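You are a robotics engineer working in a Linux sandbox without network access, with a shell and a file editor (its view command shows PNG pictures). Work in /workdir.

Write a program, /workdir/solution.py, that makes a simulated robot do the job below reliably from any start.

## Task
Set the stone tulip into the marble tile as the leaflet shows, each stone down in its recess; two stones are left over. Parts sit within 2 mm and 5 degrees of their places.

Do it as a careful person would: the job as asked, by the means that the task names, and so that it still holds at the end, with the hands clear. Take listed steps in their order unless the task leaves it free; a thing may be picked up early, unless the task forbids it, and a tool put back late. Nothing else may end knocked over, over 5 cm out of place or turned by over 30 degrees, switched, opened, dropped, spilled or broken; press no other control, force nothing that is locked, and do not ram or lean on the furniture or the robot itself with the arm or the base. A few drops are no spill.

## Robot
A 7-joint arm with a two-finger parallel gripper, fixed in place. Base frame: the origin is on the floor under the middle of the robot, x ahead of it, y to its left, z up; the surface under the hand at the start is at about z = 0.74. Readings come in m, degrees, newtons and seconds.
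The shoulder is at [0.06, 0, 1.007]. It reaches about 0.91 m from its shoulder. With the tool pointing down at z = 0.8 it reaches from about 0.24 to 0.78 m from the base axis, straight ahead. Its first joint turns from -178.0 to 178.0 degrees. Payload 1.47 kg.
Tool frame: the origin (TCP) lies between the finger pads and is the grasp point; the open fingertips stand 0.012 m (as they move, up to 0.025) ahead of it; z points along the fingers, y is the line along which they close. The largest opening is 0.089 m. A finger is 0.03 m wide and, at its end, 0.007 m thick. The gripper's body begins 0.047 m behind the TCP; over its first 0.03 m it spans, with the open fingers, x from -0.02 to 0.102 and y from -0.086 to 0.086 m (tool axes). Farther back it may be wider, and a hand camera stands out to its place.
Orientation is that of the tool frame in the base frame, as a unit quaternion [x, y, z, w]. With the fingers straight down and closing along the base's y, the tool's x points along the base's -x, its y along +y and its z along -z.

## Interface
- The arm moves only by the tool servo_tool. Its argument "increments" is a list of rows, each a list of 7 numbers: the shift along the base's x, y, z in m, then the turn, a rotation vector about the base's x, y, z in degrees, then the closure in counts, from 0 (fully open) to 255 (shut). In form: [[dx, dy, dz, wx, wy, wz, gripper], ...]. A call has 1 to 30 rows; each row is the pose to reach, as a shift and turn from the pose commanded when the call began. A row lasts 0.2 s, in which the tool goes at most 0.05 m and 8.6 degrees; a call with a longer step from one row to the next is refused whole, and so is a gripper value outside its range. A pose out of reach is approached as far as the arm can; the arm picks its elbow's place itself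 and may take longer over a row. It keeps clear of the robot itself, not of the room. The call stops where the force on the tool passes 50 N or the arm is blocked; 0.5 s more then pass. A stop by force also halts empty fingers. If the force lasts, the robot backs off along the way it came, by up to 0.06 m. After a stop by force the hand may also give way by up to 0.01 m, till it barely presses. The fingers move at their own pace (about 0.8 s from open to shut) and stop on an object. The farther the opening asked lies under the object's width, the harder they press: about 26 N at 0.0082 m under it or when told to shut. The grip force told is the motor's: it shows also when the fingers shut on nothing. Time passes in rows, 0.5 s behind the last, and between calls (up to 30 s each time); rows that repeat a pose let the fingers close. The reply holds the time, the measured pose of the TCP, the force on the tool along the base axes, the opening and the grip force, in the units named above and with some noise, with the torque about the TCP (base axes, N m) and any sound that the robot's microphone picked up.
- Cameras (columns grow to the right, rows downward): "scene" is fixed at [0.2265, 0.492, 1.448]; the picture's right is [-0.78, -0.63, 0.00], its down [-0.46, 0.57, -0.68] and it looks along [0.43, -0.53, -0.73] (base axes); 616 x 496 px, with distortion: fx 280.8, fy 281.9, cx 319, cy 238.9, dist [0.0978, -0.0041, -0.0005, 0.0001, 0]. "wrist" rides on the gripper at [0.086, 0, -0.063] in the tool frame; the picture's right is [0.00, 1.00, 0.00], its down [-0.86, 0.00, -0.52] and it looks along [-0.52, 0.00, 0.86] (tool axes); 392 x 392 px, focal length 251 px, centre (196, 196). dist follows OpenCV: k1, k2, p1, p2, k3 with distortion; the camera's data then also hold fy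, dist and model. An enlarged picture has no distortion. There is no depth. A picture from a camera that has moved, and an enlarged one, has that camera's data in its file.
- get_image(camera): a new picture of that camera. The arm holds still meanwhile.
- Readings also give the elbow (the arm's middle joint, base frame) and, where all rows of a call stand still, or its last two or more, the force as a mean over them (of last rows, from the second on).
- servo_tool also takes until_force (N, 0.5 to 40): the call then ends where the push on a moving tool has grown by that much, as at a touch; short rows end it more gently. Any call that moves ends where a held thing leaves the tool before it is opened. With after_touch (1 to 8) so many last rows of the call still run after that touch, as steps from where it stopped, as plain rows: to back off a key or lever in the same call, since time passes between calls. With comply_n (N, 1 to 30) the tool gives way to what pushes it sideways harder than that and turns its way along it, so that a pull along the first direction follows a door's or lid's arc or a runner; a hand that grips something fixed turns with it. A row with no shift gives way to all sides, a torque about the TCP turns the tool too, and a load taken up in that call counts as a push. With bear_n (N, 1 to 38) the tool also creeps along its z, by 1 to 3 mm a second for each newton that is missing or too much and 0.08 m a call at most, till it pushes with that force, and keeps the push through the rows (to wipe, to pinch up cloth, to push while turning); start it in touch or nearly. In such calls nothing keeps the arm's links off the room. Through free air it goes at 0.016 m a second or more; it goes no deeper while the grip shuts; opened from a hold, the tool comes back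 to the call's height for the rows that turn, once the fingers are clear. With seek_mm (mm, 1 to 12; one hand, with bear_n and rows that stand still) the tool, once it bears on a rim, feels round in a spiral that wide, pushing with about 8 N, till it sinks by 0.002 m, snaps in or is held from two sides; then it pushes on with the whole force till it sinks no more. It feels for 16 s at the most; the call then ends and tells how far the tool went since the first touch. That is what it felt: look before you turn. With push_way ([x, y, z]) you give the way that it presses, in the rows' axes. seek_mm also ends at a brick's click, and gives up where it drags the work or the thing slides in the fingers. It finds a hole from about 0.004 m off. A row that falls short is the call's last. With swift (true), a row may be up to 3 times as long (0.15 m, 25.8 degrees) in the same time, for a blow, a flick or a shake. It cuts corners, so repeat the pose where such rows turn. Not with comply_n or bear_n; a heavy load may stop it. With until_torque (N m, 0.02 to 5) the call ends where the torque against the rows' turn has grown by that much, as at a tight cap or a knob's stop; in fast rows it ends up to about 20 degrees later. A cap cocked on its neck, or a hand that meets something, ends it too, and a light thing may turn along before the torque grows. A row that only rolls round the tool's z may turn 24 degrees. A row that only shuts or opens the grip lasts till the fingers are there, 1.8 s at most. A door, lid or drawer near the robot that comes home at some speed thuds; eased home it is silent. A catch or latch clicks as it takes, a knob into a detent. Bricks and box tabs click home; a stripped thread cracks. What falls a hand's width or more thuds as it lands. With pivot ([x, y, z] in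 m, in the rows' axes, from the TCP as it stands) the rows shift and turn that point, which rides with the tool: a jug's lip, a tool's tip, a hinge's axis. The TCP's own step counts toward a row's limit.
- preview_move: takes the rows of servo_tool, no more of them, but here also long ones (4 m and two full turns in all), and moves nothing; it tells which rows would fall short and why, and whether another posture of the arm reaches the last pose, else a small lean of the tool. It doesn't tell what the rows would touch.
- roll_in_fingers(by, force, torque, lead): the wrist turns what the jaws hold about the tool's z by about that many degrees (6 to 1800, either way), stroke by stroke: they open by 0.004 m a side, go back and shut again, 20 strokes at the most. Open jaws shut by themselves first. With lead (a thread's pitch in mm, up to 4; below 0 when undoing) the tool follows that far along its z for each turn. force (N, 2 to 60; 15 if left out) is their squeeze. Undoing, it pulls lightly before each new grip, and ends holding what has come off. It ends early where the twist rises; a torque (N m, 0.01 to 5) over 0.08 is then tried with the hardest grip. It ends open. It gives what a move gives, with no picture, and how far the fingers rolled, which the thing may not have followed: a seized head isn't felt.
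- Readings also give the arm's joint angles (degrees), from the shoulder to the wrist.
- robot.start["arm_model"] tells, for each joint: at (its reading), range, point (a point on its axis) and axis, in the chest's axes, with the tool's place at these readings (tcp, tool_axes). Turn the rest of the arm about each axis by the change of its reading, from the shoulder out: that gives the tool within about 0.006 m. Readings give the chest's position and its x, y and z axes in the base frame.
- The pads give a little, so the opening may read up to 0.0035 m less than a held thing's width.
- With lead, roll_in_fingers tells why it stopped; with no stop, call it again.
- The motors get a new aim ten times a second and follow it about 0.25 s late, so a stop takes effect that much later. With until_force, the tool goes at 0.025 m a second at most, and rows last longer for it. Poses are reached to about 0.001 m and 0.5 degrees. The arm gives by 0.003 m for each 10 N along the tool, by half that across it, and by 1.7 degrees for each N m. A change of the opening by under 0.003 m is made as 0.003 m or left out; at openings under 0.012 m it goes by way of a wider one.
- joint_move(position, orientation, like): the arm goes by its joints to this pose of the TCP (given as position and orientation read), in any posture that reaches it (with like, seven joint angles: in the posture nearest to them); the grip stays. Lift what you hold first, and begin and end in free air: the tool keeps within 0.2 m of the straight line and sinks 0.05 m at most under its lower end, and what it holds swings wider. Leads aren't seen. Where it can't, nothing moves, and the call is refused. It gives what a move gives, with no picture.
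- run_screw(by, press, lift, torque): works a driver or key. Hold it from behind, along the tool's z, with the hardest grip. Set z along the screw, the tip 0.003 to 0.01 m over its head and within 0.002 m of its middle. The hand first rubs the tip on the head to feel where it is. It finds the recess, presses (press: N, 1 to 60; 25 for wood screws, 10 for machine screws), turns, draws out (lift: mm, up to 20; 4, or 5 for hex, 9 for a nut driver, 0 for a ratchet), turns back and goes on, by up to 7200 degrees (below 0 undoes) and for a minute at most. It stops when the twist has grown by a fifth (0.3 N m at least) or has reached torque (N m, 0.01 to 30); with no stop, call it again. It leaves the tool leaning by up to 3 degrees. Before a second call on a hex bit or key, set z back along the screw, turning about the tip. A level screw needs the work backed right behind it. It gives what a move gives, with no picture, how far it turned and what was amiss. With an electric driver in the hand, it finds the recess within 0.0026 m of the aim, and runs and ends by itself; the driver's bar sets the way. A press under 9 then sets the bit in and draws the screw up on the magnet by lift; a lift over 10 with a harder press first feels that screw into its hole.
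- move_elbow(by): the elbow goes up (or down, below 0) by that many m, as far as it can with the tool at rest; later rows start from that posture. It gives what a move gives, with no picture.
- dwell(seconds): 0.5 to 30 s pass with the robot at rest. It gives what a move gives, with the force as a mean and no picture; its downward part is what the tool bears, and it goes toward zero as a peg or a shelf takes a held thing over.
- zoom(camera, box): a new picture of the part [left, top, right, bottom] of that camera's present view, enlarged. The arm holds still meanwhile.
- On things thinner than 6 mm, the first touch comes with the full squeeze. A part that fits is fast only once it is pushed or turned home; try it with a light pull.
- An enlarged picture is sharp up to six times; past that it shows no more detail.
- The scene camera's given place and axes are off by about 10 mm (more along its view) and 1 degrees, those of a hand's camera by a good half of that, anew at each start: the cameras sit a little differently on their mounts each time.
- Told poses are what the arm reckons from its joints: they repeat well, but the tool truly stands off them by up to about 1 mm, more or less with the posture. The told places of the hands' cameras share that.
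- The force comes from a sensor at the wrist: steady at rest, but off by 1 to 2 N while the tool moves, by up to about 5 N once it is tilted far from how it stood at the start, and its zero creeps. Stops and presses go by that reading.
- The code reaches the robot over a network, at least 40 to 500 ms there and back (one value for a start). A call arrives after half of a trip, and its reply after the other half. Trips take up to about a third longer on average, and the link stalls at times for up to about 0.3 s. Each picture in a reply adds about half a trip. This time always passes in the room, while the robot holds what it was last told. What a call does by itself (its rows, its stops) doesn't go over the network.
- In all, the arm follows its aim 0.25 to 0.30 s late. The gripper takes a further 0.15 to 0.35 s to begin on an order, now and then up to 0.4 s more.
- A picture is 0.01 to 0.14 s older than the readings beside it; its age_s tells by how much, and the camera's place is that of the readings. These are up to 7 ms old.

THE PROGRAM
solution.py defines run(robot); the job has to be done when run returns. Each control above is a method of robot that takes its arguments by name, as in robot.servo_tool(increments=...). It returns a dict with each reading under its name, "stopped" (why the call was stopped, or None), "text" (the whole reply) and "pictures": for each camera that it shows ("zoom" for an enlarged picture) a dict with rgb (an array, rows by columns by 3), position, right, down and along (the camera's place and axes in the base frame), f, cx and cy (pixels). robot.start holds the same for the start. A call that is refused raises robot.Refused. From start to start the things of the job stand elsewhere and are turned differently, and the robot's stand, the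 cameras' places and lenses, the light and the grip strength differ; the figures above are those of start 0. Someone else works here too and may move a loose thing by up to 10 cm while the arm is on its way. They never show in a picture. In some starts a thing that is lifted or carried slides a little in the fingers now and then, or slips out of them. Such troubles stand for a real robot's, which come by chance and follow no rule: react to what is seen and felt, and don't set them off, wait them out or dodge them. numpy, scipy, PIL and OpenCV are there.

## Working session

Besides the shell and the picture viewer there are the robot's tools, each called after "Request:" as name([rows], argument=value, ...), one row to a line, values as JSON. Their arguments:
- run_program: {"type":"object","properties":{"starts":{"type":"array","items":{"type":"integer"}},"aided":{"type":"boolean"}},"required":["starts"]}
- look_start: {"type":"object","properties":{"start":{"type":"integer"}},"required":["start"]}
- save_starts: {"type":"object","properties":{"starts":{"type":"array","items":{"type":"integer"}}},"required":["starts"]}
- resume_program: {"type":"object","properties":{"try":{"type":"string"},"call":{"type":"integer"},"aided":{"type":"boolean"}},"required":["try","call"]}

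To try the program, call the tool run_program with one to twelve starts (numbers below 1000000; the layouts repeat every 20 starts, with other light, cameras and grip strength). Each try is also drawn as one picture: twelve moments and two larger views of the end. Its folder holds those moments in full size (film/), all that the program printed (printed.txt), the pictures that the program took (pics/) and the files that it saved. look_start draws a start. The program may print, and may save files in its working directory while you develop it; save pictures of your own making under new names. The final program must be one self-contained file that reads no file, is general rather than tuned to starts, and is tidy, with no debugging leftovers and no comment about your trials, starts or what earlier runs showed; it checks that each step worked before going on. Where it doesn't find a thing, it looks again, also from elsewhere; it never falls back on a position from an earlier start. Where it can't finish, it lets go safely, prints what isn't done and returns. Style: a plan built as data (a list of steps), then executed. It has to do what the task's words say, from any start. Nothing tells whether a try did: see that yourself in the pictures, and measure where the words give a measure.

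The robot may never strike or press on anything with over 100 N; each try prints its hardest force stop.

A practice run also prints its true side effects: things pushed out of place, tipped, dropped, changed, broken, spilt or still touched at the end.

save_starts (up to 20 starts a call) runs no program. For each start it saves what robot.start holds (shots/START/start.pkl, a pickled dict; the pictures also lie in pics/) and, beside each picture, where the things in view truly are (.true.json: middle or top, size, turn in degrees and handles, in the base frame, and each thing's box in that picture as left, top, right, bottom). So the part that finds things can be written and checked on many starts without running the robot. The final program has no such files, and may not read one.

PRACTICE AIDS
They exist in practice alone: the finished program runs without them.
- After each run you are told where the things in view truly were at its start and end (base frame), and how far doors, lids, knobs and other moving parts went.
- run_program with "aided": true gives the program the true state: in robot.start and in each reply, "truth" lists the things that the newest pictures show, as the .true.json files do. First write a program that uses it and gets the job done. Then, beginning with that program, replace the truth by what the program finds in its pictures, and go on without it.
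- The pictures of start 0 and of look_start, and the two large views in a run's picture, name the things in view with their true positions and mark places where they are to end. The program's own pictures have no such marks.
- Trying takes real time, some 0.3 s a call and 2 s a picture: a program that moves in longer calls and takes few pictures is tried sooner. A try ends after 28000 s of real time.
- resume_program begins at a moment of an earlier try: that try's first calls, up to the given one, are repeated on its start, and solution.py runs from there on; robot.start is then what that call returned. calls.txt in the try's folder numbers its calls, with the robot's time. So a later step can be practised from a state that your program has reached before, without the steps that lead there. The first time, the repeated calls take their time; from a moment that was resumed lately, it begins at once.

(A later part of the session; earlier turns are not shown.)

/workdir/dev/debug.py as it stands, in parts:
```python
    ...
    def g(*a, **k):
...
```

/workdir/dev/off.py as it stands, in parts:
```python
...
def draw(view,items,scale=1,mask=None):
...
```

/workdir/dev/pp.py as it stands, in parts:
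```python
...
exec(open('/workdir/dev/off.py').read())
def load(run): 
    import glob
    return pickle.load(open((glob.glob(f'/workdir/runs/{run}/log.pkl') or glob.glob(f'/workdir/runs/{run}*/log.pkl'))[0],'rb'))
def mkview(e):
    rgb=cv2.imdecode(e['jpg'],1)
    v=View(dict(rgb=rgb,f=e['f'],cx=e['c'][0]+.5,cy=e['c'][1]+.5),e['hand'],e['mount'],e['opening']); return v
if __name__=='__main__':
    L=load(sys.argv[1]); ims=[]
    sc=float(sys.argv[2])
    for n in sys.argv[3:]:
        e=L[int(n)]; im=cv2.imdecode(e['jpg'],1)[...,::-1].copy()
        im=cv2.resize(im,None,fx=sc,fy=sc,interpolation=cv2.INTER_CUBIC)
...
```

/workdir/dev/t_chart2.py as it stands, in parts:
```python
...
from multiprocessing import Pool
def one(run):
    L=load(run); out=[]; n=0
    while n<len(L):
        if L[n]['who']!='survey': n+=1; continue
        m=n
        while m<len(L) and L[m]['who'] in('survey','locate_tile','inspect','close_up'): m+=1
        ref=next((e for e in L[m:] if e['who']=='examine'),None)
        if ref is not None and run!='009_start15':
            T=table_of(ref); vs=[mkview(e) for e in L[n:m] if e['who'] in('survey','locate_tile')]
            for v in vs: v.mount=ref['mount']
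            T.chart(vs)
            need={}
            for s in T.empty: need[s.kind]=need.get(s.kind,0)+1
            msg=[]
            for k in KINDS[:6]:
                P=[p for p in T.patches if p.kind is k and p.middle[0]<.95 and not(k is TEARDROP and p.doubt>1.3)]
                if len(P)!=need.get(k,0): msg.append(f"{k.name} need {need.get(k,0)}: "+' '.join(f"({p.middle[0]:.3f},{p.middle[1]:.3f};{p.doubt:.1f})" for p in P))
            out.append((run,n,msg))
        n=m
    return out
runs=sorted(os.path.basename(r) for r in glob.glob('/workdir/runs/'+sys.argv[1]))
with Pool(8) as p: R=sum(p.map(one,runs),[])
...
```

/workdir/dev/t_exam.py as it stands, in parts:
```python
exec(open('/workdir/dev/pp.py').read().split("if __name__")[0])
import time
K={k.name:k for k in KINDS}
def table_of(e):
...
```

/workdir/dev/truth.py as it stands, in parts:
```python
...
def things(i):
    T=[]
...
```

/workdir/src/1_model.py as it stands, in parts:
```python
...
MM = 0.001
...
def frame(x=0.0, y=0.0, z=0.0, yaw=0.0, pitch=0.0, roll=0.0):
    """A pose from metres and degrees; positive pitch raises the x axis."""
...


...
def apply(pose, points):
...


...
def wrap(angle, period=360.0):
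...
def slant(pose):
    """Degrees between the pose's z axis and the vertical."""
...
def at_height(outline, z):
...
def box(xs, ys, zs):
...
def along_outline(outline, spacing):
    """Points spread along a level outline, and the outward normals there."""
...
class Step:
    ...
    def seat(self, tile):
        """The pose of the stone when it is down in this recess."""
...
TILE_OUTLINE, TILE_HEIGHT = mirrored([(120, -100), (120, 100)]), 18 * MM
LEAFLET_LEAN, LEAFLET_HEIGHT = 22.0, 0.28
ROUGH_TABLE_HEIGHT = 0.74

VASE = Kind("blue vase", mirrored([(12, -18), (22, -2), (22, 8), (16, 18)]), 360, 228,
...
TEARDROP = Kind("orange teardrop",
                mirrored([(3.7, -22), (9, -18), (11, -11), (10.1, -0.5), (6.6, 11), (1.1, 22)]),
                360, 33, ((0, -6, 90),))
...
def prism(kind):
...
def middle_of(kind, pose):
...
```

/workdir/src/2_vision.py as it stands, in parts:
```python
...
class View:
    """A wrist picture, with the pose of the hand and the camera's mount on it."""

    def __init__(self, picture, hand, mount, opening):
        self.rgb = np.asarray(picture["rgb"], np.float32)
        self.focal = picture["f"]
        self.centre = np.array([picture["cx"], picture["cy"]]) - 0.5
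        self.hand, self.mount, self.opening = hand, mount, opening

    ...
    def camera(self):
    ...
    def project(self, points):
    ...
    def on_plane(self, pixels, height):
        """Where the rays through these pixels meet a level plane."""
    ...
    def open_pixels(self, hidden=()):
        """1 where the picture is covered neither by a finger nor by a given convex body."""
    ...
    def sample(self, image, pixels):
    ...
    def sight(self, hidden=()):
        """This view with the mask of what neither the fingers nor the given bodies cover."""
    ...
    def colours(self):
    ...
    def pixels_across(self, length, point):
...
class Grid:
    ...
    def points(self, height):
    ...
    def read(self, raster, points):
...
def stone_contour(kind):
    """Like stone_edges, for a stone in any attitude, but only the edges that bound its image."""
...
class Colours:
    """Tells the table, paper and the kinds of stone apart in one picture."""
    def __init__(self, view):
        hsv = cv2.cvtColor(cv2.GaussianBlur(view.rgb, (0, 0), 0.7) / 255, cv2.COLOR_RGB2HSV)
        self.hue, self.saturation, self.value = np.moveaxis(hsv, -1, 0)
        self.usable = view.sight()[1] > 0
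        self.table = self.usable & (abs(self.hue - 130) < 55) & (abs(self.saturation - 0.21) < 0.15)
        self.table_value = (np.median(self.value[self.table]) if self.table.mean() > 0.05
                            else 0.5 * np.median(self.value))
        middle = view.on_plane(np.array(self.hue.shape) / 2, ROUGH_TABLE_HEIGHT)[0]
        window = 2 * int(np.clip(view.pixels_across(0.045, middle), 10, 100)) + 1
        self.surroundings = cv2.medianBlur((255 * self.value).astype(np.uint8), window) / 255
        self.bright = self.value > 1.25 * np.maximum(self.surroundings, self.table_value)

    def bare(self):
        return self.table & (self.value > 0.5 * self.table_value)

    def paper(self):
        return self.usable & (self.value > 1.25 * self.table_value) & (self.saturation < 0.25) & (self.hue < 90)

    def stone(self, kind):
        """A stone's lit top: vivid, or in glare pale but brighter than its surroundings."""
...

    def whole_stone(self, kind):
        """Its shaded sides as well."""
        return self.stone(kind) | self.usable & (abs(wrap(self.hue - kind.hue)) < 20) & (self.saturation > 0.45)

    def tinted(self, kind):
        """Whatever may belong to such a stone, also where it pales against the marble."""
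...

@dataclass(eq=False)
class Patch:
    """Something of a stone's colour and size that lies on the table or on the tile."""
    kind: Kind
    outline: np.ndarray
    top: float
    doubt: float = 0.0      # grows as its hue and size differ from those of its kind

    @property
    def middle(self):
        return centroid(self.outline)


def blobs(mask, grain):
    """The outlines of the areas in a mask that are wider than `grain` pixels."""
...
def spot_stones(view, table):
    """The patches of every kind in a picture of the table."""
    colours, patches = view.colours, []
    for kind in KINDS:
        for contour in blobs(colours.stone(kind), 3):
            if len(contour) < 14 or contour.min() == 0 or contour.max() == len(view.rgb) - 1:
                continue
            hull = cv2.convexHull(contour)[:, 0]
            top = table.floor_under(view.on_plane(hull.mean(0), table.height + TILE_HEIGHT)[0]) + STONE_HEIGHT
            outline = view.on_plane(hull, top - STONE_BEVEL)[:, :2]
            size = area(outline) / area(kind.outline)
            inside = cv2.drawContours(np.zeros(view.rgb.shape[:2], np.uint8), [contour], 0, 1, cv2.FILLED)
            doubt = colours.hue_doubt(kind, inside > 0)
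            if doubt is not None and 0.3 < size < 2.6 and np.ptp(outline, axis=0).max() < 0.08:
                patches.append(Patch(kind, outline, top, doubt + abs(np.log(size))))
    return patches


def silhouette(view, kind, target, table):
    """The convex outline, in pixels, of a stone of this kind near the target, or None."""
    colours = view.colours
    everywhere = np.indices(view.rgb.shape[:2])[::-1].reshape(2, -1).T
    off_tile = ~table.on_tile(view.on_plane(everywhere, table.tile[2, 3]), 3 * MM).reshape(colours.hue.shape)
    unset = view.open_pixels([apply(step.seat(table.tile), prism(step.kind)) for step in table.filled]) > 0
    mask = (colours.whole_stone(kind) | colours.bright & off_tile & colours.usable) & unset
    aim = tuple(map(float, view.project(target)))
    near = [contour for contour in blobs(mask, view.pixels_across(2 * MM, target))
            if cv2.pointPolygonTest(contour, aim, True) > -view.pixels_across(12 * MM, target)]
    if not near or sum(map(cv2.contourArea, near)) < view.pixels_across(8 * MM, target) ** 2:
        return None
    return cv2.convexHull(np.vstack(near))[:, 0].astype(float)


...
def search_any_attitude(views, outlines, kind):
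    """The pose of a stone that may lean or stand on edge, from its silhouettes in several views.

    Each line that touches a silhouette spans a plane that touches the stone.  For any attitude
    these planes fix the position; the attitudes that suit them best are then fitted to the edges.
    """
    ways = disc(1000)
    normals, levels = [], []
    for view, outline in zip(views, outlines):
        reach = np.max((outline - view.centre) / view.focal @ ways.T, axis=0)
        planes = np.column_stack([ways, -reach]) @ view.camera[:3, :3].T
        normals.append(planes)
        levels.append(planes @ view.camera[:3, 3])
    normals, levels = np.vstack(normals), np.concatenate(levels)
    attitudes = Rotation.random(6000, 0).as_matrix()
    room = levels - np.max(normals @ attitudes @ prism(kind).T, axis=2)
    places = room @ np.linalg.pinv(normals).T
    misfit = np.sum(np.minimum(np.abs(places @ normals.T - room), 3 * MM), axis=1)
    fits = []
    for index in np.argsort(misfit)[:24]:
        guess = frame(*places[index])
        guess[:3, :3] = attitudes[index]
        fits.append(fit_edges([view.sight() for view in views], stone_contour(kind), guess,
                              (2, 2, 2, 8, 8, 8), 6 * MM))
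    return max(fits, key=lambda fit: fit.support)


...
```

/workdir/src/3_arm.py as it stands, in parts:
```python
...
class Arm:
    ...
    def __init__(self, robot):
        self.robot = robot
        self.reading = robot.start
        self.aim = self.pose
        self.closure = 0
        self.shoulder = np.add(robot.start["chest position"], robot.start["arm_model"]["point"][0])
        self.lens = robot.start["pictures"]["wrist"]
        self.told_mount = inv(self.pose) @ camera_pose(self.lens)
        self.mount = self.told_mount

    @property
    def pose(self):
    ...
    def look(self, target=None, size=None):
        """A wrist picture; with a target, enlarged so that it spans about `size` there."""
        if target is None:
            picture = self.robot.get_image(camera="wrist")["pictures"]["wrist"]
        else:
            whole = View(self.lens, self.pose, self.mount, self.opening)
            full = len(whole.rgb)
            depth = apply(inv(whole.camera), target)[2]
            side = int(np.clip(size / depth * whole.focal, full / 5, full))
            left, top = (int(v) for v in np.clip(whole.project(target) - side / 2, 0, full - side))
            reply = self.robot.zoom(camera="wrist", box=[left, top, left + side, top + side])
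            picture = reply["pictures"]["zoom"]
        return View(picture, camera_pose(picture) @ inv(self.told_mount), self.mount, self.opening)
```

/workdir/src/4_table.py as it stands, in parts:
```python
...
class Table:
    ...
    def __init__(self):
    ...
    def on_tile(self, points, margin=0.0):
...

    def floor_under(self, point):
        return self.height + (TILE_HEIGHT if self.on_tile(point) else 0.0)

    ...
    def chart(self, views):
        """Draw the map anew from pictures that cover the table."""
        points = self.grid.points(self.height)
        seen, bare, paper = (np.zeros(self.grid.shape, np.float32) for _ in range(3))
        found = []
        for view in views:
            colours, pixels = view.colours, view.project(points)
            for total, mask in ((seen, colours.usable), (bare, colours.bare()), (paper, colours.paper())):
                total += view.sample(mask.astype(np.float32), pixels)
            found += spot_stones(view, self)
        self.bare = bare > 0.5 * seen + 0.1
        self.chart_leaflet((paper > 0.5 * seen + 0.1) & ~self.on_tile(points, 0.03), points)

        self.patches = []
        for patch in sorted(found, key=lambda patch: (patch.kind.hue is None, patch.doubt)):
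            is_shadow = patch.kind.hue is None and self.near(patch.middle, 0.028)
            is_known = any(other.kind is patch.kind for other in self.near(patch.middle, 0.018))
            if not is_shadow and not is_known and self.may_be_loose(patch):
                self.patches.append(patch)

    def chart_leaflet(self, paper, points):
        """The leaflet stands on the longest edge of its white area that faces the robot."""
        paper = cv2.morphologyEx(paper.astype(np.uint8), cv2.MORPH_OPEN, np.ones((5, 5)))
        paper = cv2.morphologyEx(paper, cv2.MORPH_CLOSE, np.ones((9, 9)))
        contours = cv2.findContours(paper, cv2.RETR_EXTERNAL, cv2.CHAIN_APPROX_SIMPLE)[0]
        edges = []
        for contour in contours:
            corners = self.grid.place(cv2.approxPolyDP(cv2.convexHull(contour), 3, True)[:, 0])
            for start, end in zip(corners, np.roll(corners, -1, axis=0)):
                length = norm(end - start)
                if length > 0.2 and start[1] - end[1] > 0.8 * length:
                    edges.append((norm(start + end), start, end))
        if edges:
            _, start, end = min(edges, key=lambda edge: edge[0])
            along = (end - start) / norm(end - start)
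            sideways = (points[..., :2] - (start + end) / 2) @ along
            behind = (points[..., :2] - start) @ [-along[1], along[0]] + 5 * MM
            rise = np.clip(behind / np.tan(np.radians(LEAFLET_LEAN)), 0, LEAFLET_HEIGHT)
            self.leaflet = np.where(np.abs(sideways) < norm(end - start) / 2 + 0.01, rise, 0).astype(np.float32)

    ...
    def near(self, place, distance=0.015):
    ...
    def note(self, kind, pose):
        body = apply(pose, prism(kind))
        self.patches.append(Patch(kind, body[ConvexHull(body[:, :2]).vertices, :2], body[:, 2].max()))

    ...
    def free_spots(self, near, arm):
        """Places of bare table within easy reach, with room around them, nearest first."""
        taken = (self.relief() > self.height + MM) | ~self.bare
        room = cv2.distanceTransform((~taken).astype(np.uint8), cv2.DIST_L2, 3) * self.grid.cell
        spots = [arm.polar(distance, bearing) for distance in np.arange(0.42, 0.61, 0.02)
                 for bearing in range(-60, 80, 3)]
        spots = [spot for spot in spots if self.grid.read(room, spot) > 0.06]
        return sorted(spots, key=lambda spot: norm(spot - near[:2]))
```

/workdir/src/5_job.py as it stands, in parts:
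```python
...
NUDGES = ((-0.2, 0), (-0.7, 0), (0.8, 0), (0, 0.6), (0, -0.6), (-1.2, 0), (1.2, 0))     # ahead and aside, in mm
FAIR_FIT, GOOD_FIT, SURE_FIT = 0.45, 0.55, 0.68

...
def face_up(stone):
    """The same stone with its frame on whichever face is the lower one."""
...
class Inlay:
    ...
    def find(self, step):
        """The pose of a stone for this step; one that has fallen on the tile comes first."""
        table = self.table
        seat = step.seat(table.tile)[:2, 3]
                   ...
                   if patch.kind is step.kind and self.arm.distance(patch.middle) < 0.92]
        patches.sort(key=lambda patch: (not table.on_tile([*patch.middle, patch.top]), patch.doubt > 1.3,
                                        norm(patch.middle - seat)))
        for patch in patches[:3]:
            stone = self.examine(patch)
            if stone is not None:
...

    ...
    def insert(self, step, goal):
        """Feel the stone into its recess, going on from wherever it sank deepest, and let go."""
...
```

View /workdir/v/a.png

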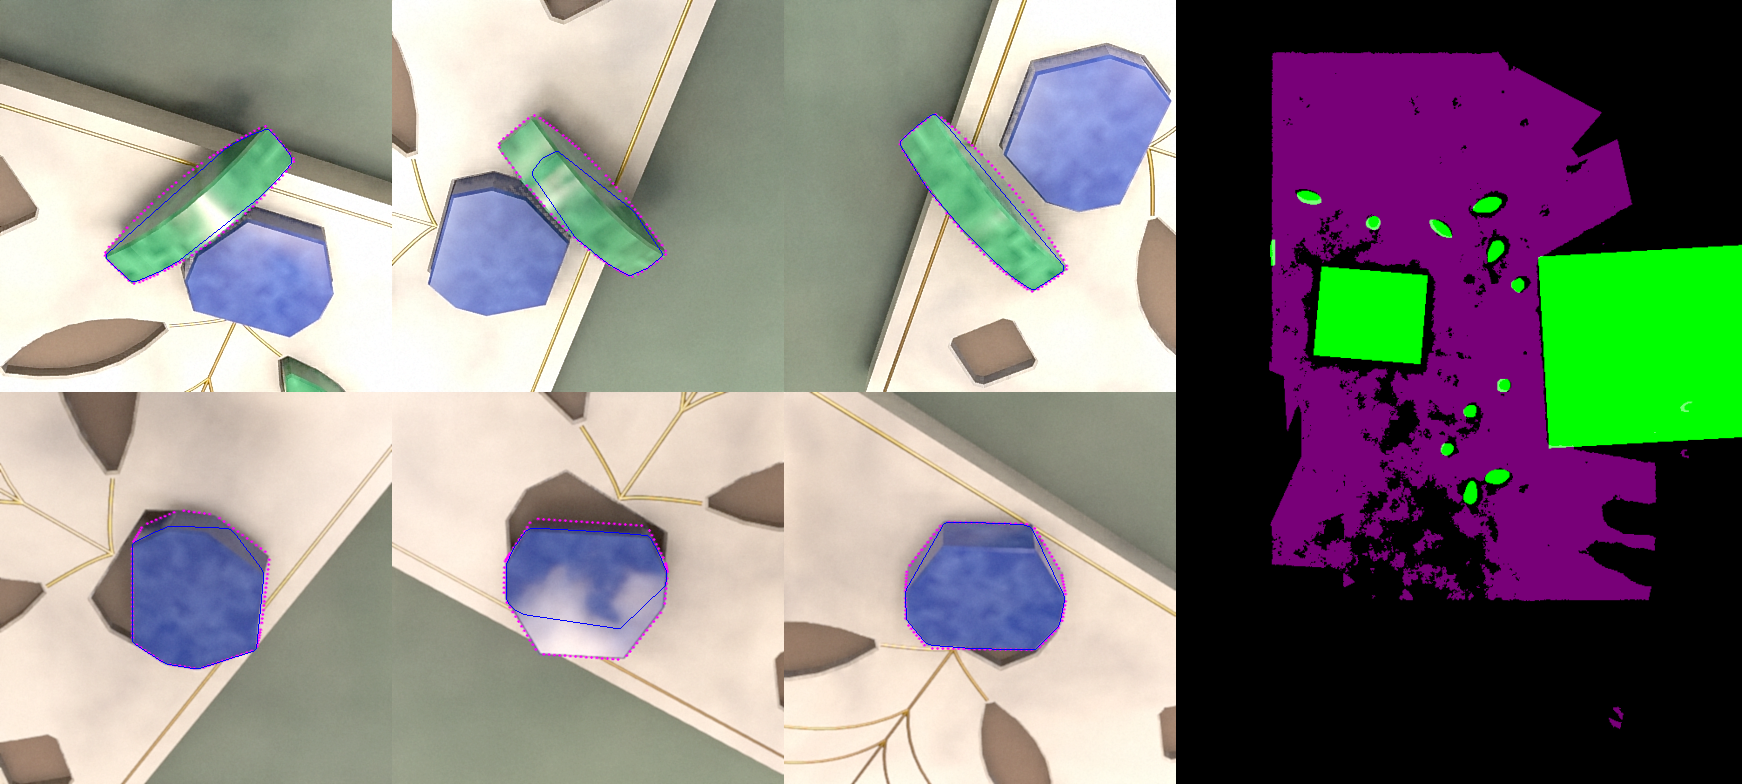

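```bash
cd /workdir && cat > dev/t_cast.py <<'EOF'
exec(open('/workdir/dev/t_exam.py').read().split("if __name__=='__main__':\n  sup")[0])
import os
seen=set()
def hsv(c): return cv2.cvtColor(np.float32(c).reshape(1,1,3)/255,cv2.COLOR_RGB2HSV)[0,0]
rows=[]
for r in sorted(glob.glob('/workdir/runs/00[89]_*')+glob.glob('/workdir/runs/01*')):
    run=os.path.basename(r); st=run.split('start')[1]
    if st in seen: continue
    seen.add(st); L=load(run); ref=next(e for e in L if e['who']=='examine')
    e=[e for e in L if e['who']=='calibrate'][0]; v=mkview(e); v.mount=ref['mount']
    tp=apply(ref['tile'],box(np.linspace(-.1,.1,21),np.linspace(-.085,.085,21),[0])); m=np.median(v.sample(v.rgb,v.project(tp)[None])[0],0)
    ring=apply(ref['tile'],along_outline(TILE_OUTLINE*1.35,.01)[0]-[0,0,.018]); u=v.project(ring); u=u[(u.min(1)>0)&(u.max(1)<390)]
    t=np.median(v.sample(v.rgb,u[None])[0],0)
    w=t/m*200
    rows.append([*hsv(m),*hsv(t),*hsv(w)])
    print(st.rjust(3),'marble',hsv(m),'table',hsv(t),'balanced',hsv(w))
EOF
python dev/t_cast.py | sed 's/  */ /g'
```

```text
 11 marble [36.88 0.11 0.78] table [108.7 0.17 0.4 ] balanced [144.12 0.18 0.42]
 2 marble [37.13 0.06 0.87] table [129.37 0.15 0.45] balanced [148.51 0.17 0.41]
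 5 marble [36.3 0.12 0.86] table [104.33 0.16 0.44] balanced [146.64 0.16 0.42]
 10 marble [37.54 0.12 0.85] table [108.48 0.15 0.42] balanced [149.42 0.16 0.4 ]
 13 marble [40.35 0.13 0.79] table [105.64 0.19 0.43] balanced [144.76 0.18 0.45]
 14 marble [42.83 0.04 0.75] table [143.25 0.18 0.38] balanced [153.26 0.19 0.4 ]
 15 marble [21.14 0.11 0.86] table [103.73 0.14 0.42] balanced [143.74 0.17 0.42]
 16 marble [28.82 0.11 0.85] table [107.9 0.16 0.44] balanced [144.13 0.17 0.43]
 19 marble [23.86 0.06 0.87] table [131.53 0.14 0.44] balanced [148.97 0.17 0.41]
 3 marble [37.79 0.08 0.73] table [116.63 0.14 0.36] balanced [144.84 0.16 0.4 ]
 4 marble [12.91 0.09 0.77] table [117.61 0.12 0.36] balanced [145.96 0.18 0.39]
 6 marble [35.87 0.14 0.93] table [99.34 0.17 0.43] balanced [144.51 0.16 0.38]
 7 marble [28.37 0.09 0.9 ] table [108.62 0.15 0.44] balanced [138.02 0.17 0.4 ]
 8 marble [35.45 0.08 0.86] table [119.42 0.14 0.42] balanced [147.05 0.16 0.4 ]
 9 marble [32.56 0.05 0.74] table [134.2 0.15 0.41] balanced [148.94 0.17 0.45]
 17 marble [18.83 0.04 0.9 ] table [130.17 0.14 0.46] balanced [142.26 0.16 0.41]
 20 marble [28.78 0.08 0.91] table [116.5 0.14 0.45] balanced [143.98 0.17 0.4 ]
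 27 marble [39.66 0.12 0.88] table [104.05 0.18 0.42] balanced [142.5 0.17 0.39]
 29 marble [28.35 0.08 0.86] table [123.73 0.13 0.44] balanced [149.52 0.16 0.42]
 33 marble [22.38 0.1 0.84] table [113.38 0.13 0.4 ] balanced [146.14 0.17 0.4 ]
 21 marble [34.5 0.08 0.91] table [109.33 0.15 0.49] balanced [138.02 0.16 0.44]
 23 marble [32.22 0.17 0.94] table [84.31 0.2 0.46] balanced [133.66 0.15 0.41]
 24 marble [26.71 0.07 0.8 ] table [121.6 0.13 0.39] balanced [145.22 0.17 0.4 ]
 36 marble [27.79 0.18 0.97] table [80.31 0.2 0.49] balanced [137.26 0.16 0.44]
```

```bash
cd /workdir && python - <<'EOF'
s=open('src/2_vision.py').read()
old=s[s.index("        hsv = cv2.cvtColor(cv2.GaussianBlur(view.rgb"):s.index("        middle = view.on_plane(np.array(self.hue.shape)")]
new='''        smooth = cv2.GaussianBlur(view.rgb, (0, 0), 0.7) / 255
        self.hue, self.saturation, self.value = np.moveaxis(cv2.cvtColor(smooth, cv2.COLOR_RGB2HSV), -1, 0)
        self.usable = view.sight()[1] > 0
        self.greenish = self.usable & (abs(self.hue - 120) < 70) & (abs(self.saturation - 0.21) < 0.15)
        redness = smooth[..., 0] / (smooth[..., 1] + 0.01)
        if self.greenish.mean() > 0.05:
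            self.table_value, table_redness = np.median(self.value[self.greenish]), np.median(redness[self.greenish])
        else:
            self.table_value, table_redness = 0.5 * np.median(self.value), 0.85 * np.median(redness)
        self.redder_than_table = redness > table_redness + 0.08
'''
s=s.replace(old,new)
s=s.replace("return self.table & (self.value > 0.5 * self.table_value)","return self.greenish & ~self.redder_than_table & (self.value > 0.5 * self.table_value)")
s=s.replace("return self.usable & (self.value > 1.25 * self.table_value) & (self.saturation < 0.25) & (self.hue < 90)",
            "return self.usable & self.redder_than_table & (self.value > 1.25 * self.table_value) & (self.saturation < 0.35)")
old=s[s.index("    unset = view.open_pixels"):s.index("    aim = tuple(map")]
new='''    unset = view.open_pixels([apply(step.seat(table.tile), prism(step.kind)) for step in table.filled
                              if abs(wrap(step.kind.hue - kind.hue)) < 40]) > 0
    mask = np.where(off_tile, colours.whole_stone(kind) | colours.bright, colours.tinted(kind)) & colours.usable & unset
'''
s=s.replace(old,new)
old=s[s.index("    places = room @ np.linalg.pinv"):s.index("    fits = []\n    for index in np.argsort(misfit)")]
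new='''    weights = np.ones_like(room)
    for _ in range(6):
        weighted = weights[:, None] * normals.T
        places = np.linalg.solve(weighted @ normals, weighted @ room[..., None])[..., 0]
        overhang = places @ normals.T - room
        weights = np.where(overhang > 0, 1, 3) / (MM + np.abs(overhang)) / (MM + overhang.clip(0))
    misfit = np.sum(np.where(overhang > 0, np.minimum(overhang, 2 * MM), -overhang), axis=1)
'''
s=s.replace(old,new)
s=s.replace('''these planes fix the position; the attitudes that suit them best are then fitted to the edges.
''','''these planes fix the position; the attitudes that suit them best are then fitted to the edges.
    Glare and shade eat into silhouettes, so the stone is allowed to overhang them.
''')
open('src/2_vision.py','w').write(s)
EOF
cat > dev/t_odd2.py <<'EOF'
exec(open('/workdir/dev/t_exam.py').read().split("if __name__=='__main__':\n  sup")[0])
import re
from multiprocessing import Pool
cases=[]
for f in sorted(sum([glob.glob(f'/workdir/runs/{p}/printed.txt') for p in sys.argv[1].split(',')],[])):
    for l in open(f):
        m=re.search(r'pic(\d+) ATTITUDE (\w+ \w+) \[.*SUP ([\d.]+)',l)
        if m: cases.append((f.split('/')[3],int(m.group(1)),m.group(2),float(m.group(3))))
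def one(c):
    run,n,k,old=c; k=K[k]; L=load(run); m=n
    while m<min(n+3,len(L)) and L[m]['who']=='examine': m+=1
    vs=[mkview(e) for e in L[n:m]]; T=table_of(L[n])
    A=np.zeros((3,3)); b=np.zeros(3)
    for v in vs:
        d=v.camera[:3,:3]@np.r_[(np.array([195.5,195.5])-v.centre)/v.focal,1]; d/=norm(d); P=np.eye(3)-np.outer(d,d); A+=P; b+=P@v.camera[:3,3]
    tgt=np.linalg.solve(A,b)
    os_=[silhouette(v,k,tgt,T) for v in vs]
    vo=[(v,o) for v,o in zip(vs,os_) if o is not None]
    if len(vo)<2: return f'{run} {n} no silhouettes',None
    vs,os_=zip(*vo); f=search_any_attitude(vs,os_,k); ims=[]
    for v,o in zip(vs,os_):
        im=draw(v,[(stone_contour(k),f.pose,(255,0,255))]); cv2.polylines(im,[o.astype(np.int32)],True,(255,0,0),1); ims.append(im[66:326,66:326])
    im=np.hstack(ims+[ims[0]*0]*(3-len(ims))); cv2.putText(im,f'{run} {n} {f.support:.2f}',(3,14),0,.5,(0,0,255),1)
    return f"{run[4:]} {n} {k.name[-5:]} old {old} new {f.support:.2f} mid {(middle_of(k,f.pose)*1e3).round()} slant {slant(face_up(f.pose)):.0f}",(f.support,im)
with Pool(8) as p: R=p.map(one,cases)
for r in R: print(r[0])
W=sorted([r[1] for r in R if r[1]],key=lambda x:x[0])[int(sys.argv[2]):][:8]; W=[w[1] for w in W]; W+=[W[0]*0]*(len(W)%2)
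cv2.imwrite('v/a.png',np.vstack([np.hstack(W[i:i+2]) for i in range(0,len(W),2)]))
EOF
python dev/t_odd2.py '011*,010*,009_start14,009_start4' 0
```

```text
start14 103 round old 0.82 new 0.83 mid [435.  63. 764.] slant 22
start4 45 rdrop old 0.41 new 0.40 mid [769. 380. 755.] slant 28
start15 30  vase old 0.88 new 0.88 mid [463. 197. 764.] slant 0
start21 42  leaf old 0.78 new 0.78 mid [565. 244. 764.] slant 1
start21 68 petal old 0.8 new 0.81 mid [605. 288. 765.] slant 1
start21 95 rdrop old 0.73 new 0.73 mid [508. 372. 764.] slant 0
start23 29  vase old 0.83 new 0.83 mid [673. 247. 766.] slant 1
start23 60  leaf old 0.39 new 0.75 mid [692. 228. 769.] slant 90
start23 75  leaf old 0.42 new 0.78 mid [692. 228. 769.] slant 90
start23 78  leaf old 0.38 new 0.77 mid [691. 228. 769.] slant 90
start23 93  leaf old 0.39 new 0.79 mid [692. 228. 769.] slant 89
start23 108  leaf old 0.38 new 0.69 mid [692. 228. 769.] slant 89
start23 111  leaf old 0.36 new 0.77 mid [692. 228. 770.] slant 90
start23 126  leaf old 0.48 new 0.77 mid [692. 228. 769.] slant 90
start23 129  leaf old 0.36 new 0.81 mid [692. 228. 769.] slant 90
start23 144  leaf old 0.4 new 0.80 mid [692. 228. 769.] slant 90
start23 147  leaf old 0.39 new 0.79 mid [692. 228. 769.] slant 90
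start23 162  leaf old 0.39 new 0.73 mid [691. 228. 769.] slant 89
start24 106 rdrop old 0.78 new 0.78 mid [685. 183. 765.] slant 1
start24 146 rdrop old 0.8 new 0.80 mid [745.  11. 764.] slant 1
start24 186 round old 0.79 new 0.79 mid [743.   1. 764.] slant 1
start36 45  vase old 0.65 new 0.72 mid [446. 202. 764.] slant 12
start36 61  vase old 0.74 new 0.75 mid [446. 202. 764.] slant 11
start36 87  leaf old 0.8 new 0.80 mid [353. 296. 765.] slant 0
start36 121  leaf old 0.36 new 0.36 mid [453. 488. 749.] slant 74
start36 184  leaf old 0.35 new 0.36 mid [452. 488. 747.] slant 73
```

```bash
cd /workdir && python - <<'EOF'
s=open('src/4_table.py').read()
s=s.replace("        self.bare = bare > 0.5 * seen + 0.1\n","        self.bare = cv2.medianBlur((bare > 0.5 * seen + 0.1).astype(np.uint8), 5) > 0\n")
s=s.replace('''        spots = [spot for spot in spots if self.grid.read(room, spot) > 0.06]
        return sorted(spots, key=lambda spot: norm(spot - near[:2]))''','''        spots = [spot for spot in spots if self.grid.read(room, spot) > 0.035]
        return sorted(spots, key=lambda spot: (-min(self.grid.read(room, spot), 0.06), norm(spot - near[:2])))''')
s=s.replace("self.patches.append(Patch(kind, body[ConvexHull(body[:, :2]).vertices, :2], body[:, 2].max()))",
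            "self.patches.append(Patch(kind, body[ConvexHull(body[:, :2]).vertices, :2], body[:, 2].max(), doubt=0.0))")
open('src/4_table.py','w').write(s)
s=open('src/2_vision.py').read()
s=s.replace("    doubt: float = 0.0      # grows as its hue and size differ from those of its kind","    doubt: float        # grows as its hue and size differ from those of its kind; 0 once examined")
open('src/2_vision.py','w').write(s)
s=open('src/5_job.py').read()
old=s[s.index("        patches.sort(key"):s.index("        for patch in patches[:3]")]
new='''        patches.sort(key=lambda patch: (not table.on_tile([*patch.middle, patch.top]), patch.doubt > 0,
                                        patch.doubt > 1.3, norm(patch.middle - seat)))
'''
s=s.replace(old,new).replace("0.45, 0.55, 0.68","0.45, 0.55, 0.62")
open('src/5_job.py','w').write(s)

s=open('dev/t_chart2.py').read()
s=s.replace("            out.append((run,n,msg))","""            pts=T.grid.points(0)[...,:2]; lf=pts[(T.leaflet>0)&(T.leaflet<.01)]
            if len(lf)==0: msg.append('NO LEAFLET')
            else:
                c=lf.mean(0); ln=np.ptp(lf[:,1]); ref0=LF.setdefault(run,c)
                if not .39<ln<.48 or norm(c-ref0)>.025 or c[0]<.76: msg.append(f'leaflet {c.round(3)} len {ln:.2f} first {ref0.round(3)}')
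            class A: polar=staticmethod(lambda d,b: np.array([.06,0])+d*frame(yaw=b)[:2,0])
            fs=len(T.free_spots(np.zeros(3),A))
            if fs<80: msg.append(f'free {fs}')
            out.append((run,n,msg))""").replace("def one(run):","LF={}\ndef one(run):").replace("glob.glob('/workdir/runs/'+sys.argv[1])","sum([glob.glob('/workdir/runs/'+p) for p in sys.argv[1].split(',')],[])")
open('dev/t_chart2.py','w').write(s)
EOF
python dev/t_chart2.py '00[89]_*,01*' | cut -c1-200
```

```text
86
009_start10 0 ['orange teardrop need 2: (0.704,0.321;0.4)']
009_start10 54 ['orange teardrop need 2: (0.704,0.319;0.6)']
009_start13 0 ['green leaf need 2: (0.627,0.124;0.2) (0.571,0.359;0.3) (0.653,0.034;1.7)']
009_start14 0 ['orange teardrop need 2: (0.743,0.240;0.2) (0.508,-0.036;0.6) (0.215,0.696;1.0)']
009_start14 77 ['orange teardrop need 0: (0.214,0.694;1.1)']
009_start4 0 ['orange teardrop need 2: (0.682,0.336;0.4)']
010_start33 0 ['purple square need 2: (0.667,0.306;0.6) (0.642,0.180;0.6) (0.519,0.400;2.5) (0.500,0.397;2.7)']
011_start23 0 ['purple square need 2: (0.598,0.008;1.5) (0.524,0.420;1.6) (0.415,0.351;1.8)']
011_start23 48 ['orange teardrop need 2: (0.730,0.369;1.0)']
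011_start23 132 ['green leaf need 1: (0.692,0.228;0.5) (0.707,0.214;1.3)']
011_start24 0 ['leaflet [ 0.18 -0.1 ] len 0.43 first [ 0.18 -0.1 ]']
011_start24 43 ['leaflet [ 0.09 -0.02] len 0.63 first [ 0.18 -0.1 ]']
011_start24 71 ['leaflet [0.9  0.19] len 0.43 first [ 0.18 -0.1 ]']
011_start24 86 ['orange teardrop need 2: (0.682,0.180;0.2) (0.558,-0.254;0.3) (0.264,0.686;0.8)', 'leaflet [ 0.15 -0.07] len 0.51 first [ 0.18 -0.1 ]']
011_start24 119 ['leaflet [0.9  0.19] len 0.43 first [ 0.18 -0.1 ]']
011_start24 134 ['leaflet [ 0.19 -0.1 ] len 0.45 first [ 0.18 -0.1 ]']
011_start24 165 ['leaflet [0.9  0.19] len 0.43 first [ 0.18 -0.1 ]']
011_start24 207 ['leaflet [ 0.09 -0.01] len 0.62 first [ 0.18 -0.1 ]']
011_start24 222 ['leaflet [ 0.19 -0.09] len 0.46 first [ 0.18 -0.1 ]']
011_start36 0 ['purple square need 2: (0.521,0.482;1.9) (0.675,0.055;2.4) (0.784,0.341;2.4)']
011_start36 16 ['purple square need 2: (0.576,0.419;1.8) (0.785,0.343;2.4) (0.676,0.055;2.4)']
011_start36 74 ['green leaf need 2: (0.607,0.473;0.5)']
011_start36 108 ['green leaf need 2: (0.304,0.545;0.5) (0.607,0.474;0.6) (0.453,0.488;0.7)', 'orange teardrop need 2: (0.676,-0.134;0.4) (0.733,0.423;0.6) (0.221,0.420;1.2)']
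011_start36 171 ['green leaf need 2: (0.609,0.471;0.6) (0.305,0.547;0.6) (0.453,0.487;0.6)', 'orange teardrop need 2: (0.733,0.423;0.3) (0.677,-0.131;0.7) (0.222,0.283;1.0) (0.222,0.418;1.1)']
```

```bash
cd /workdir && ls runs/011_start36/pics | head -4; cat > dev/t_wb.py <<'EOF'
exec(open('/workdir/dev/t_exam.py').read().split("if __name__=='__main__':\n  sup")[0])
import os
seen=set(); rows=[]
for r in sorted(glob.glob('/workdir/runs/00[89]_*')+glob.glob('/workdir/runs/01*')):
    run=os.path.basename(r); st=run.split('start')[1]
    if st in seen: continue
    seen.add(st); L=load(run); ref=next(e for e in L if e['who']=='examine')
    M=[]
    for e in [e for e in L if e['who']=='calibrate']:
        v=mkview(e); v.mount=ref['mount']
        tp=apply(ref['tile'],box(np.linspace(-.1,.1,21),np.linspace(-.085,.085,21),[0])); c=v.sample(v.rgb,v.project(tp)[None])[0]; c=c[(c.max(1)<250)&(c.min(1)>120)]; M.append(c/c[:,1:2])
    m=np.median(np.vstack(M),0)
    P=[]
    for e in L[:7]:
        v=mkview(e); c=v.rgb[v.colours.greenish]; P.append(np.median(c/c[:,1:2],0))
    t=np.median(P,0); rows.append([m[0],m[2],t[0],t[2],*np.std(P,0)[[0,2]]])
R=np.array(rows); np.set_printoptions(precision=3)
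print('mean',R.mean(0)); print('std',R.std(0)); print('table/marble',(R[:,2:4]/R[:,:2]).mean(0),(R[:,2:4]/R[:,:2]).std(0)); print(R.min(0),R.max(0))
EOF
python dev/t_wb.py
```

```text
000_scene.json
000_scene.png
000_wrist.json
000_wrist.png
mean [1.046 0.949   nan   nan   nan   nan]
std [0.023 0.025   nan   nan   nan   nan]
table/marble [nan nan] [nan nan]
[1.009 0.9     nan   nan   nan   nan] [1.119 0.986   nan   nan   nan   nan]/workdir/dev/t_wb.py:15: RuntimeWarning: invalid value encountered in divide
  v=mkview(e); c=v.rgb[v.colours.greenish]; P.append(np.median(c/c[:,1:2],0))
```

```bash
cd /workdir && python - <<'EOF'
s=open('dev/t_wb.py').read()
s=s.replace("c=v.rgb[v.colours.greenish]; P.append(np.median(c/c[:,1:2],0))","P.append(v.rgb[v.colours.greenish])")
s=s.replace("t=np.median(P,0); rows.append([m[0],m[2],t[0],t[2],*np.std(P,0)[[0,2]]])","""t=np.vstack(P).mean(0); t/=t[1]
    v.rgb=cv2.imread(r+'/pics/000_wrist.png')[...,::-1].astype(np.float32); v.opening=.0887; g=Colours(v).greenish; u=v.rgb[g].mean(0); u/=u[1]
    rows.append([m[0],m[2],t[0],t[2],u[0],u[2],g.mean()])""")
s+="\nprint('start/marble',(R[:,4:6]/R[:,:2]).mean(0),(R[:,4:6]/R[:,:2]).std(0))\n"
open('dev/t_wb.py','w').write(s)
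EOF
python dev/t_wb.py
```

```text
mean [1.046 0.949 0.877 0.858 0.876 0.862 0.645]
std [0.023 0.025 0.022 0.025 0.022 0.025 0.074]
table/marble [0.838 0.904] [0.006 0.006]
[1.009 0.9   0.838 0.811 0.835 0.812 0.396] [1.119 0.986 0.942 0.9   0.941 0.901 0.785]
start/marble [0.837 0.908] [0.007 0.007]
```

```bash
cd /workdir && python - <<'EOF'
s=open('src/2_vision.py').read()
s=s.replace('''    def __init__(self, picture, hand, mount, opening):
        self.rgb = np.asarray(picture["rgb"], np.float32)''','''    def __init__(self, picture, hand, mount, opening, balance=1.0):
        self.rgb = np.minimum(picture["rgb"] * balance, 255).astype(np.float32)''')
s=s.replace('''@dataclass(eq=False)
class Patch:''','''def white_balance(view):
    """The gains for red, green and blue that give the table in this picture its plain colour."""
    if view.colours.greenish.mean() < 0.1:
        return 1.0
    gains = TABLE_COLOUR / view.rgb[view.colours.greenish].mean(0)
    return gains / gains.min()


@dataclass(eq=False)
class Patch:''')
open('src/2_vision.py','w').write(s)
s=open('src/1_model.py').read()
s=s.replace("ROUGH_TABLE_HEIGHT = 0.74\n","ROUGH_TABLE_HEIGHT, TABLE_COLOUR = 0.74, (0.87, 1.0, 0.87)\n")
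open('src/1_model.py','w').write(s)
s=open('src/3_arm.py').read()
s=s.replace("        self.mount = self.told_mount\n","        self.mount = self.told_mount\n        self.balance = white_balance(View(self.lens, self.pose, self.mount, self.opening))\n")
s=s.replace("self.mount, self.opening)\n\n\n","self.mount, self.opening, self.balance)\n\n\n") if False else s.replace("inv(self.told_mount), self.mount, self.opening)","inv(self.told_mount), self.mount, self.opening, self.balance)")
open('src/3_arm.py','w').write(s)
s=open('src/4_table.py').read()
old=s[s.index("                length = norm(end - start)\n"):s.index("        if edges:")]
new='''                length = norm(end - start)
                in_front = self.grid.read(self.bare, np.linspace(start, end) - [0.03, 0])
                if length > 0.2 and start[1] - end[1] > 0.8 * length and in_front.mean() > 0.25:
                    edges.append((norm(start + end), start, end))
'''
s=s.replace(old,new).replace('"""The leaflet stands on the longest edge of its white area that faces the robot."""','"""The leaflet stands on the nearest long edge of a white area that has bare table in front."""')
open('src/4_table.py','w').write(s)
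s=open('dev/pp.py').read()
old=s[s.index("def load(run)"):s.index("if __name__")]
new='''def load(run): 
    d=(glob.glob(f'/workdir/runs/{run}') or glob.glob(f'/workdir/runs/{run}*'))[0]
    L=pickle.load(open(d+'/log.pkl','rb'))
    if int(run[:3])<12:
        v=mkview(L[0]); v.rgb=cv2.imread(d+'/pics/000_wrist.png')[...,::-1].astype(np.float32); b=white_balance(v)
        for e in L: e['balance']=b
    return L
def mkview(e):
    rgb=cv2.imdecode(e['jpg'],1)
    v=View(dict(rgb=rgb,f=e['f'],cx=e['c'][0]+.5,cy=e['c'][1]+.5),e['hand'],e['mount'],e['opening'],e.get('balance',1.0)); return v
'''
open('dev/pp.py','w').write(s.replace(old,new))
EOF
python dev/t_chart2.py '00[89]_*,01*' | cut -c1-200;  python dev/t_odd2.py '011*,010*,009_start14,009_start4' 0 | awk '{printf "%s:%s ", $2, $7}'
```

```text
86
008_start11 69 ['green leaf need 0: (0.253,0.461;3.4)']
008_start5 0 ['leaflet [0.85 0.36] len 0.38 first [0.85 0.36]']
009_start10 0 ['orange teardrop need 2: (0.704,0.320;0.5)']
009_start10 54 ['orange teardrop need 2: (0.703,0.319;0.6)']
009_start19 0 ['purple square need 2: (0.537,0.036;0.2) (0.550,0.427;0.5) (0.452,0.271;2.9)']
009_start4 0 ['orange teardrop need 2: (0.684,0.336;0.3)']
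011_start23 17 ['orange teardrop need 2: (0.557,-0.082;1.0)']
011_start23 48 ['orange teardrop need 2: (0.729,0.369;1.2)']
011_start23 96 ['orange teardrop need 2: (0.728,0.370;1.1)']
011_start23 132 ['orange teardrop need 2: (0.728,0.370;1.1)']
011_start24 43 ['green leaf need 0: (0.642,-0.093;2.7)']
011_start24 71 ['orange teardrop need 2: (0.682,0.335;0.4) (0.558,-0.253;0.5) (0.267,0.199;1.3)']
011_start24 86 ['orange teardrop need 2: (0.683,0.183;0.1) (0.558,-0.254;0.2) (0.264,0.686;0.7)']
011_start36 48 ['orange teardrop need 2: (0.733,0.422;0.6)']
011_start36 74 ['green leaf need 2: (0.606,0.470;0.2)']
011_start36 93 ['orange teardrop need 2: (0.731,0.422;0.8)']
011_start36 126 ['orange teardrop need 2: (0.733,0.421;0.8)']
011_start36 171 ['orange teardrop need 2: (0.733,0.423;0.5)']
103:0.83 45:0.40 30:0.88 42:0.78 68:0.81 95:0.73 29:0.83 60:0.75 75:0.78 78:0.77 93:0.78 108:0.69 111:0.77 126:0.77 129:0.81 144:0.80 147:0.79 162:0.73 106:0.78 146:0.80 186:0.79 45:0.78 61:0.75 87:0.80 121:0.37 184:0.36 
```

```bash
cd /workdir && python - <<'EOF'
s=open('src/2_vision.py').read()
s=s.replace('''    def whole_stone(self, kind):''','''    def burnt_out(self):
        """What is so bright that it may be orange although it shows as yellow or white."""
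        return self.usable & self.bright & (self.value > 0.9) & ((self.hue < 70) | (self.saturation < 0.08))

    def whole_stone(self, kind):''')
s=s.replace('''        for contour in blobs(colours.stone(kind), 3):
''','''        mask = colours.stone(kind)
        if kind is TEARDROP:
            mask |= colours.burnt_out() & table.off_tile(view, 0.012)
        for contour in blobs(mask, 3):
''')
old=s[s.index("    everywhere = np.indices"):s.index("    unset = view.open_pixels")]
s=s.replace(old,'')
s=s.replace("    mask = np.where(off_tile, colours.whole_stone(kind) | colours.bright, colours.tinted(kind)) & colours.usable & unset\n",
"    mask = np.where(table.off_tile(view, 2 * MM), colours.whole_stone(kind) | colours.bright, colours.tinted(kind))\n")
s=s.replace("for contour in blobs(mask, view.pixels_across(2 * MM, target))","for contour in blobs(mask & unset & colours.usable, view.pixels_across(2 * MM, target))")
open('src/2_vision.py','w').write(s)
s=open('src/4_table.py').read()
s=s.replace('''    def floor_under(self''','''    def off_tile(self, view, margin):
        """The pixels of a picture that don't show the tile."""
        rim = TILE_OUTLINE + margin * np.sign(TILE_OUTLINE)
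        return view.open_pixels([apply(self.tile, np.vstack([at_height(rim, 0.0), at_height(rim, -TILE_HEIGHT)]))]) > 0

    def floor_under(self''')
open('src/4_table.py','w').write(s)
s=open('src/5_job.py').read()
s=s.replace("patch.doubt > 1.3, norm(patch.middle - seat)))","max(patch.doubt, 1.3), norm(patch.middle - seat)))")
open('src/5_job.py','w').write(s)
s=open('dev/t_chart2.py').read()
s=s.replace("""                P=[p for p in T.patches if p.kind is k and p.middle[0]<.95 and not(k is TEARDROP and p.doubt>1.3)]
                if len(P)!=need.get(k,0): msg""","""                P=[p for p in T.patches if p.kind is k and p.middle[0]<.95 and norm(p.middle-YEL)>.02]
                if len(P)<need.get(k,0) or need.get(k,0) and len(P)>need[k]+(k is TEARDROP) or any(T.on_tile([*p.middle,.76]) for p in P if not need.get(k,0)): msg""")
s=s.replace("            need={}","            need={}; YEL=np.array(next(t['centre'][:2] for t in json.load(open('/workdir/dev/yel.json'))[str(int(run.split('start')[1])%20)]))")
open('dev/t_chart2.py','w').write(s)
import sys,json; sys.path.insert(0,'dev')
from truth import things
Y={}
for i in range(20):
    T=things(i); y=[t for t in T if 'yellow' in t['name']]; b=[t for t in T if 'black' in t['name']]
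    Y[i]=[dict(centre=y[0]['centre'][:2] if y else [b[0]['centre'][0]+.095,b[0]['centre'][1]+.56] if b else [0.72,.48])]
json.dump(Y,open('dev/yel.json','w'))
EOF
python dev/t_chart2.py '00[89]_*,01*' | cut -c1-200;  python dev/t_odd2.py '011*,010*,009_start14,009_start4' 0 | awk '{printf "%s:%s ", $2, $7}'
```

```text
86
008_start5 0 ['leaflet [0.85 0.36] len 0.38 first [0.85 0.36]']
009_start10 0 ['orange teardrop need 2: (0.704,0.320;0.5) (0.846,0.264;1.5) (0.829,0.334;1.7) (0.216,0.513;1.9) (0.798,0.428;1.9) (0.578,-0.178;2.5) (0.635,0.079;14.2) (0.625,-0.080;15.3)']
009_start10 15 ['orange teardrop need 2: (0.704,0.320;0.6) (0.577,-0.179;0.7) (0.830,0.335;1.5) (0.625,-0.079;15.5)']
009_start10 54 ['orange teardrop need 2: (0.703,0.319;0.6) (0.830,0.341;1.5) (0.576,-0.179;2.2) (0.625,-0.080;15.5)']
009_start19 0 ['purple square need 2: (0.537,0.036;0.2) (0.550,0.427;0.5) (0.452,0.271;2.9)']
009_start4 0 ['orange teardrop need 2: (0.684,0.336;0.3) (0.767,0.380;2.3) (0.489,-0.222;2.9) (0.523,0.254;14.4)']
009_start4 48 ['orange teardrop need 1: (0.491,-0.221;1.1) (0.767,0.379;2.1) (0.643,-0.091;13.3)']
009_start6 0 ['orange teardrop need 2: (0.679,0.303;0.5) (0.642,-0.061;0.5) (0.625,-0.130;1.6) (0.831,0.262;1.9) (0.946,0.323;2.7) (0.858,-0.133;3.2) (0.652,0.004;15.0)']
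009_start7 0 ['orange teardrop need 2: (0.712,0.091;0.3) (0.562,-0.381;0.9) (0.880,-0.220;1.3) (0.507,0.352;4.6)']
009_start7 18 ['orange teardrop need 2: (0.711,0.088;0.2) (0.562,-0.381;0.7) (0.625,-0.280;2.9) (0.621,-0.229;14.7) (0.424,0.285;15.1)']
010_start15 45 ['orange teardrop need 2: (0.652,0.362;0.3) (0.498,-0.067;0.5) (0.894,-0.060;1.0) (0.396,0.363;15.6)']
010_start17 0 ['orange teardrop need 2: (0.398,0.001;0.2) (0.752,0.361;0.3) (0.870,0.112;0.5) (0.849,0.497;0.7)']
011_start21 55 ['orange teardrop need 2: (0.474,-0.003;0.1) (0.766,0.448;0.6) (0.846,0.230;1.0) (0.219,0.244;1.5)']
011_start23 0 ['orange teardrop need 2: (0.557,-0.085;0.8) (0.728,0.371;1.0) (0.832,0.168;1.3) (0.854,0.331;1.8)']
011_start23 17 ['orange teardrop need 2: (0.557,-0.082;1.0) (0.827,0.147;1.3) (0.730,0.371;1.4) (0.830,-0.054;2.0) (0.851,0.331;2.1) (0.598,0.009;15.5)']
011_start23 48 ['orange teardrop need 2: (0.729,0.369;1.2) (0.853,0.330;1.7) (0.214,0.335;1.8) (0.554,-0.078;2.1)']
011_start23 63 ['orange teardrop need 2: (0.728,0.370;0.9) (0.555,-0.075;0.9) (0.851,0.320;1.2) (0.823,-0.056;1.6) (0.837,0.332;3.7)']
011_start23 81 ['orange teardrop need 2: (0.557,-0.084;0.5) (0.731,0.370;0.8) (0.831,0.166;1.5) (0.852,0.333;1.7) (0.823,0.050;2.0) (0.822,-0.050;3.8)']
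011_start23 96 ['orange teardrop need 2: (0.728,0.370;1.1) (0.852,0.326;1.5) (0.556,-0.082;1.5) (0.827,0.147;1.5) (0.817,-0.051;3.1)']
011_start23 114 ['orange teardrop need 2: (0.555,-0.077;0.7) (0.727,0.371;1.1) (0.829,0.154;1.7) (0.853,0.329;1.7) (0.826,-0.061;2.0) (0.829,0.266;2.1) (0.625,-0.080;2.2)']
011_start23 132 ['orange teardrop need 2: (0.728,0.370;1.1) (0.830,0.148;1.4) (0.554,-0.077;1.6) (0.852,0.331;1.8)']
011_start23 150 ['orange teardrop need 2: (0.730,0.370;0.9) (0.554,-0.076;0.9) (0.853,0.330;1.8) (0.828,-0.056;2.6)']
011_start24 71 ['orange teardrop need 2: (0.682,0.335;0.4) (0.558,-0.253;0.5) (0.267,0.199;1.3) (0.768,0.381;1.9)']
011_start24 86 ['orange teardrop need 2: (0.683,0.183;0.1) (0.558,-0.254;0.2) (0.264,0.686;0.7) (0.770,0.381;1.7) (0.645,-0.093;14.8)']
011_start24 134 ['orange teardrop need 1: (0.743,0.011;0.2) (0.268,0.299;1.3) (0.769,0.379;1.7) (0.646,-0.091;11.3)']
011_start36 16 ['orange teardrop need 2: (0.677,-0.133;0.6) (0.733,0.424;0.7) (0.848,0.389;1.0) (0.857,0.106;2.1) (0.625,-0.031;2.3)']
011_start36 32 ['orange teardrop need 2: (0.731,0.421;0.9) (0.850,0.393;0.9) (0.851,0.142;1.2) (0.675,-0.132;1.2) (0.847,0.208;1.6)']
011_start36 48 ['orange teardrop need 2: (0.733,0.422;0.6) (0.850,0.388;1.1) (0.677,-0.132;1.2) (0.872,0.001;1.8) (0.383,-0.388;3.3)']
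011_start36 74 ['green leaf need 2: (0.606,0.470;0.2)', 'orange teardrop need 2: (0.734,0.422;0.7) (0.675,-0.134;0.8) (0.850,0.387;1.0) (0.848,0.194;1.4) (0.867,0.002;1.7) (0.851,0.143;1.8) (0.858,0.1
011_start36 93 ['orange teardrop need 2: (0.731,0.422;0.8) (0.853,0.389;1.1) (0.850,0.218;1.1) (0.853,0.139;1.2) (0.675,-0.129;1.4) (0.218,0.583;2.0)']
011_start36 126 ['orange teardrop need 2: (0.733,0.421;0.8) (0.625,-0.031;1.1) (0.851,0.390;1.2) (0.675,-0.131;1.6)']
011_start36 141 ['orange teardrop need 2: (0.731,0.423;0.7) (0.673,-0.134;1.0) (0.852,0.397;1.2) (0.856,0.138;1.4)']
011_start36 156 ['orange teardrop need 2: (0.731,0.422;0.7) (0.676,-0.132;1.1) (0.850,0.224;1.1) (0.852,0.386;2.1) (0.625,-0.030;2.6)']
011_start36 171 ['orange teardrop need 2: (0.733,0.423;0.5) (0.851,0.393;0.9) (0.677,-0.132;1.4) (0.850,0.219;1.4)']
103:0.83 45:0.40 30:0.88 42:0.78 68:0.81 95:0.73 29:0.83 60:0.75 75:0.78 78:0.77 93:0.78 108:0.69 111:0.77 126:0.77 129:0.81 144:0.80 147:0.79 162:0.73 106:0.78 146:0.80 186:0.79 45:0.78 61:0.75 87:0.45 121:0.37 184:0.36 
```

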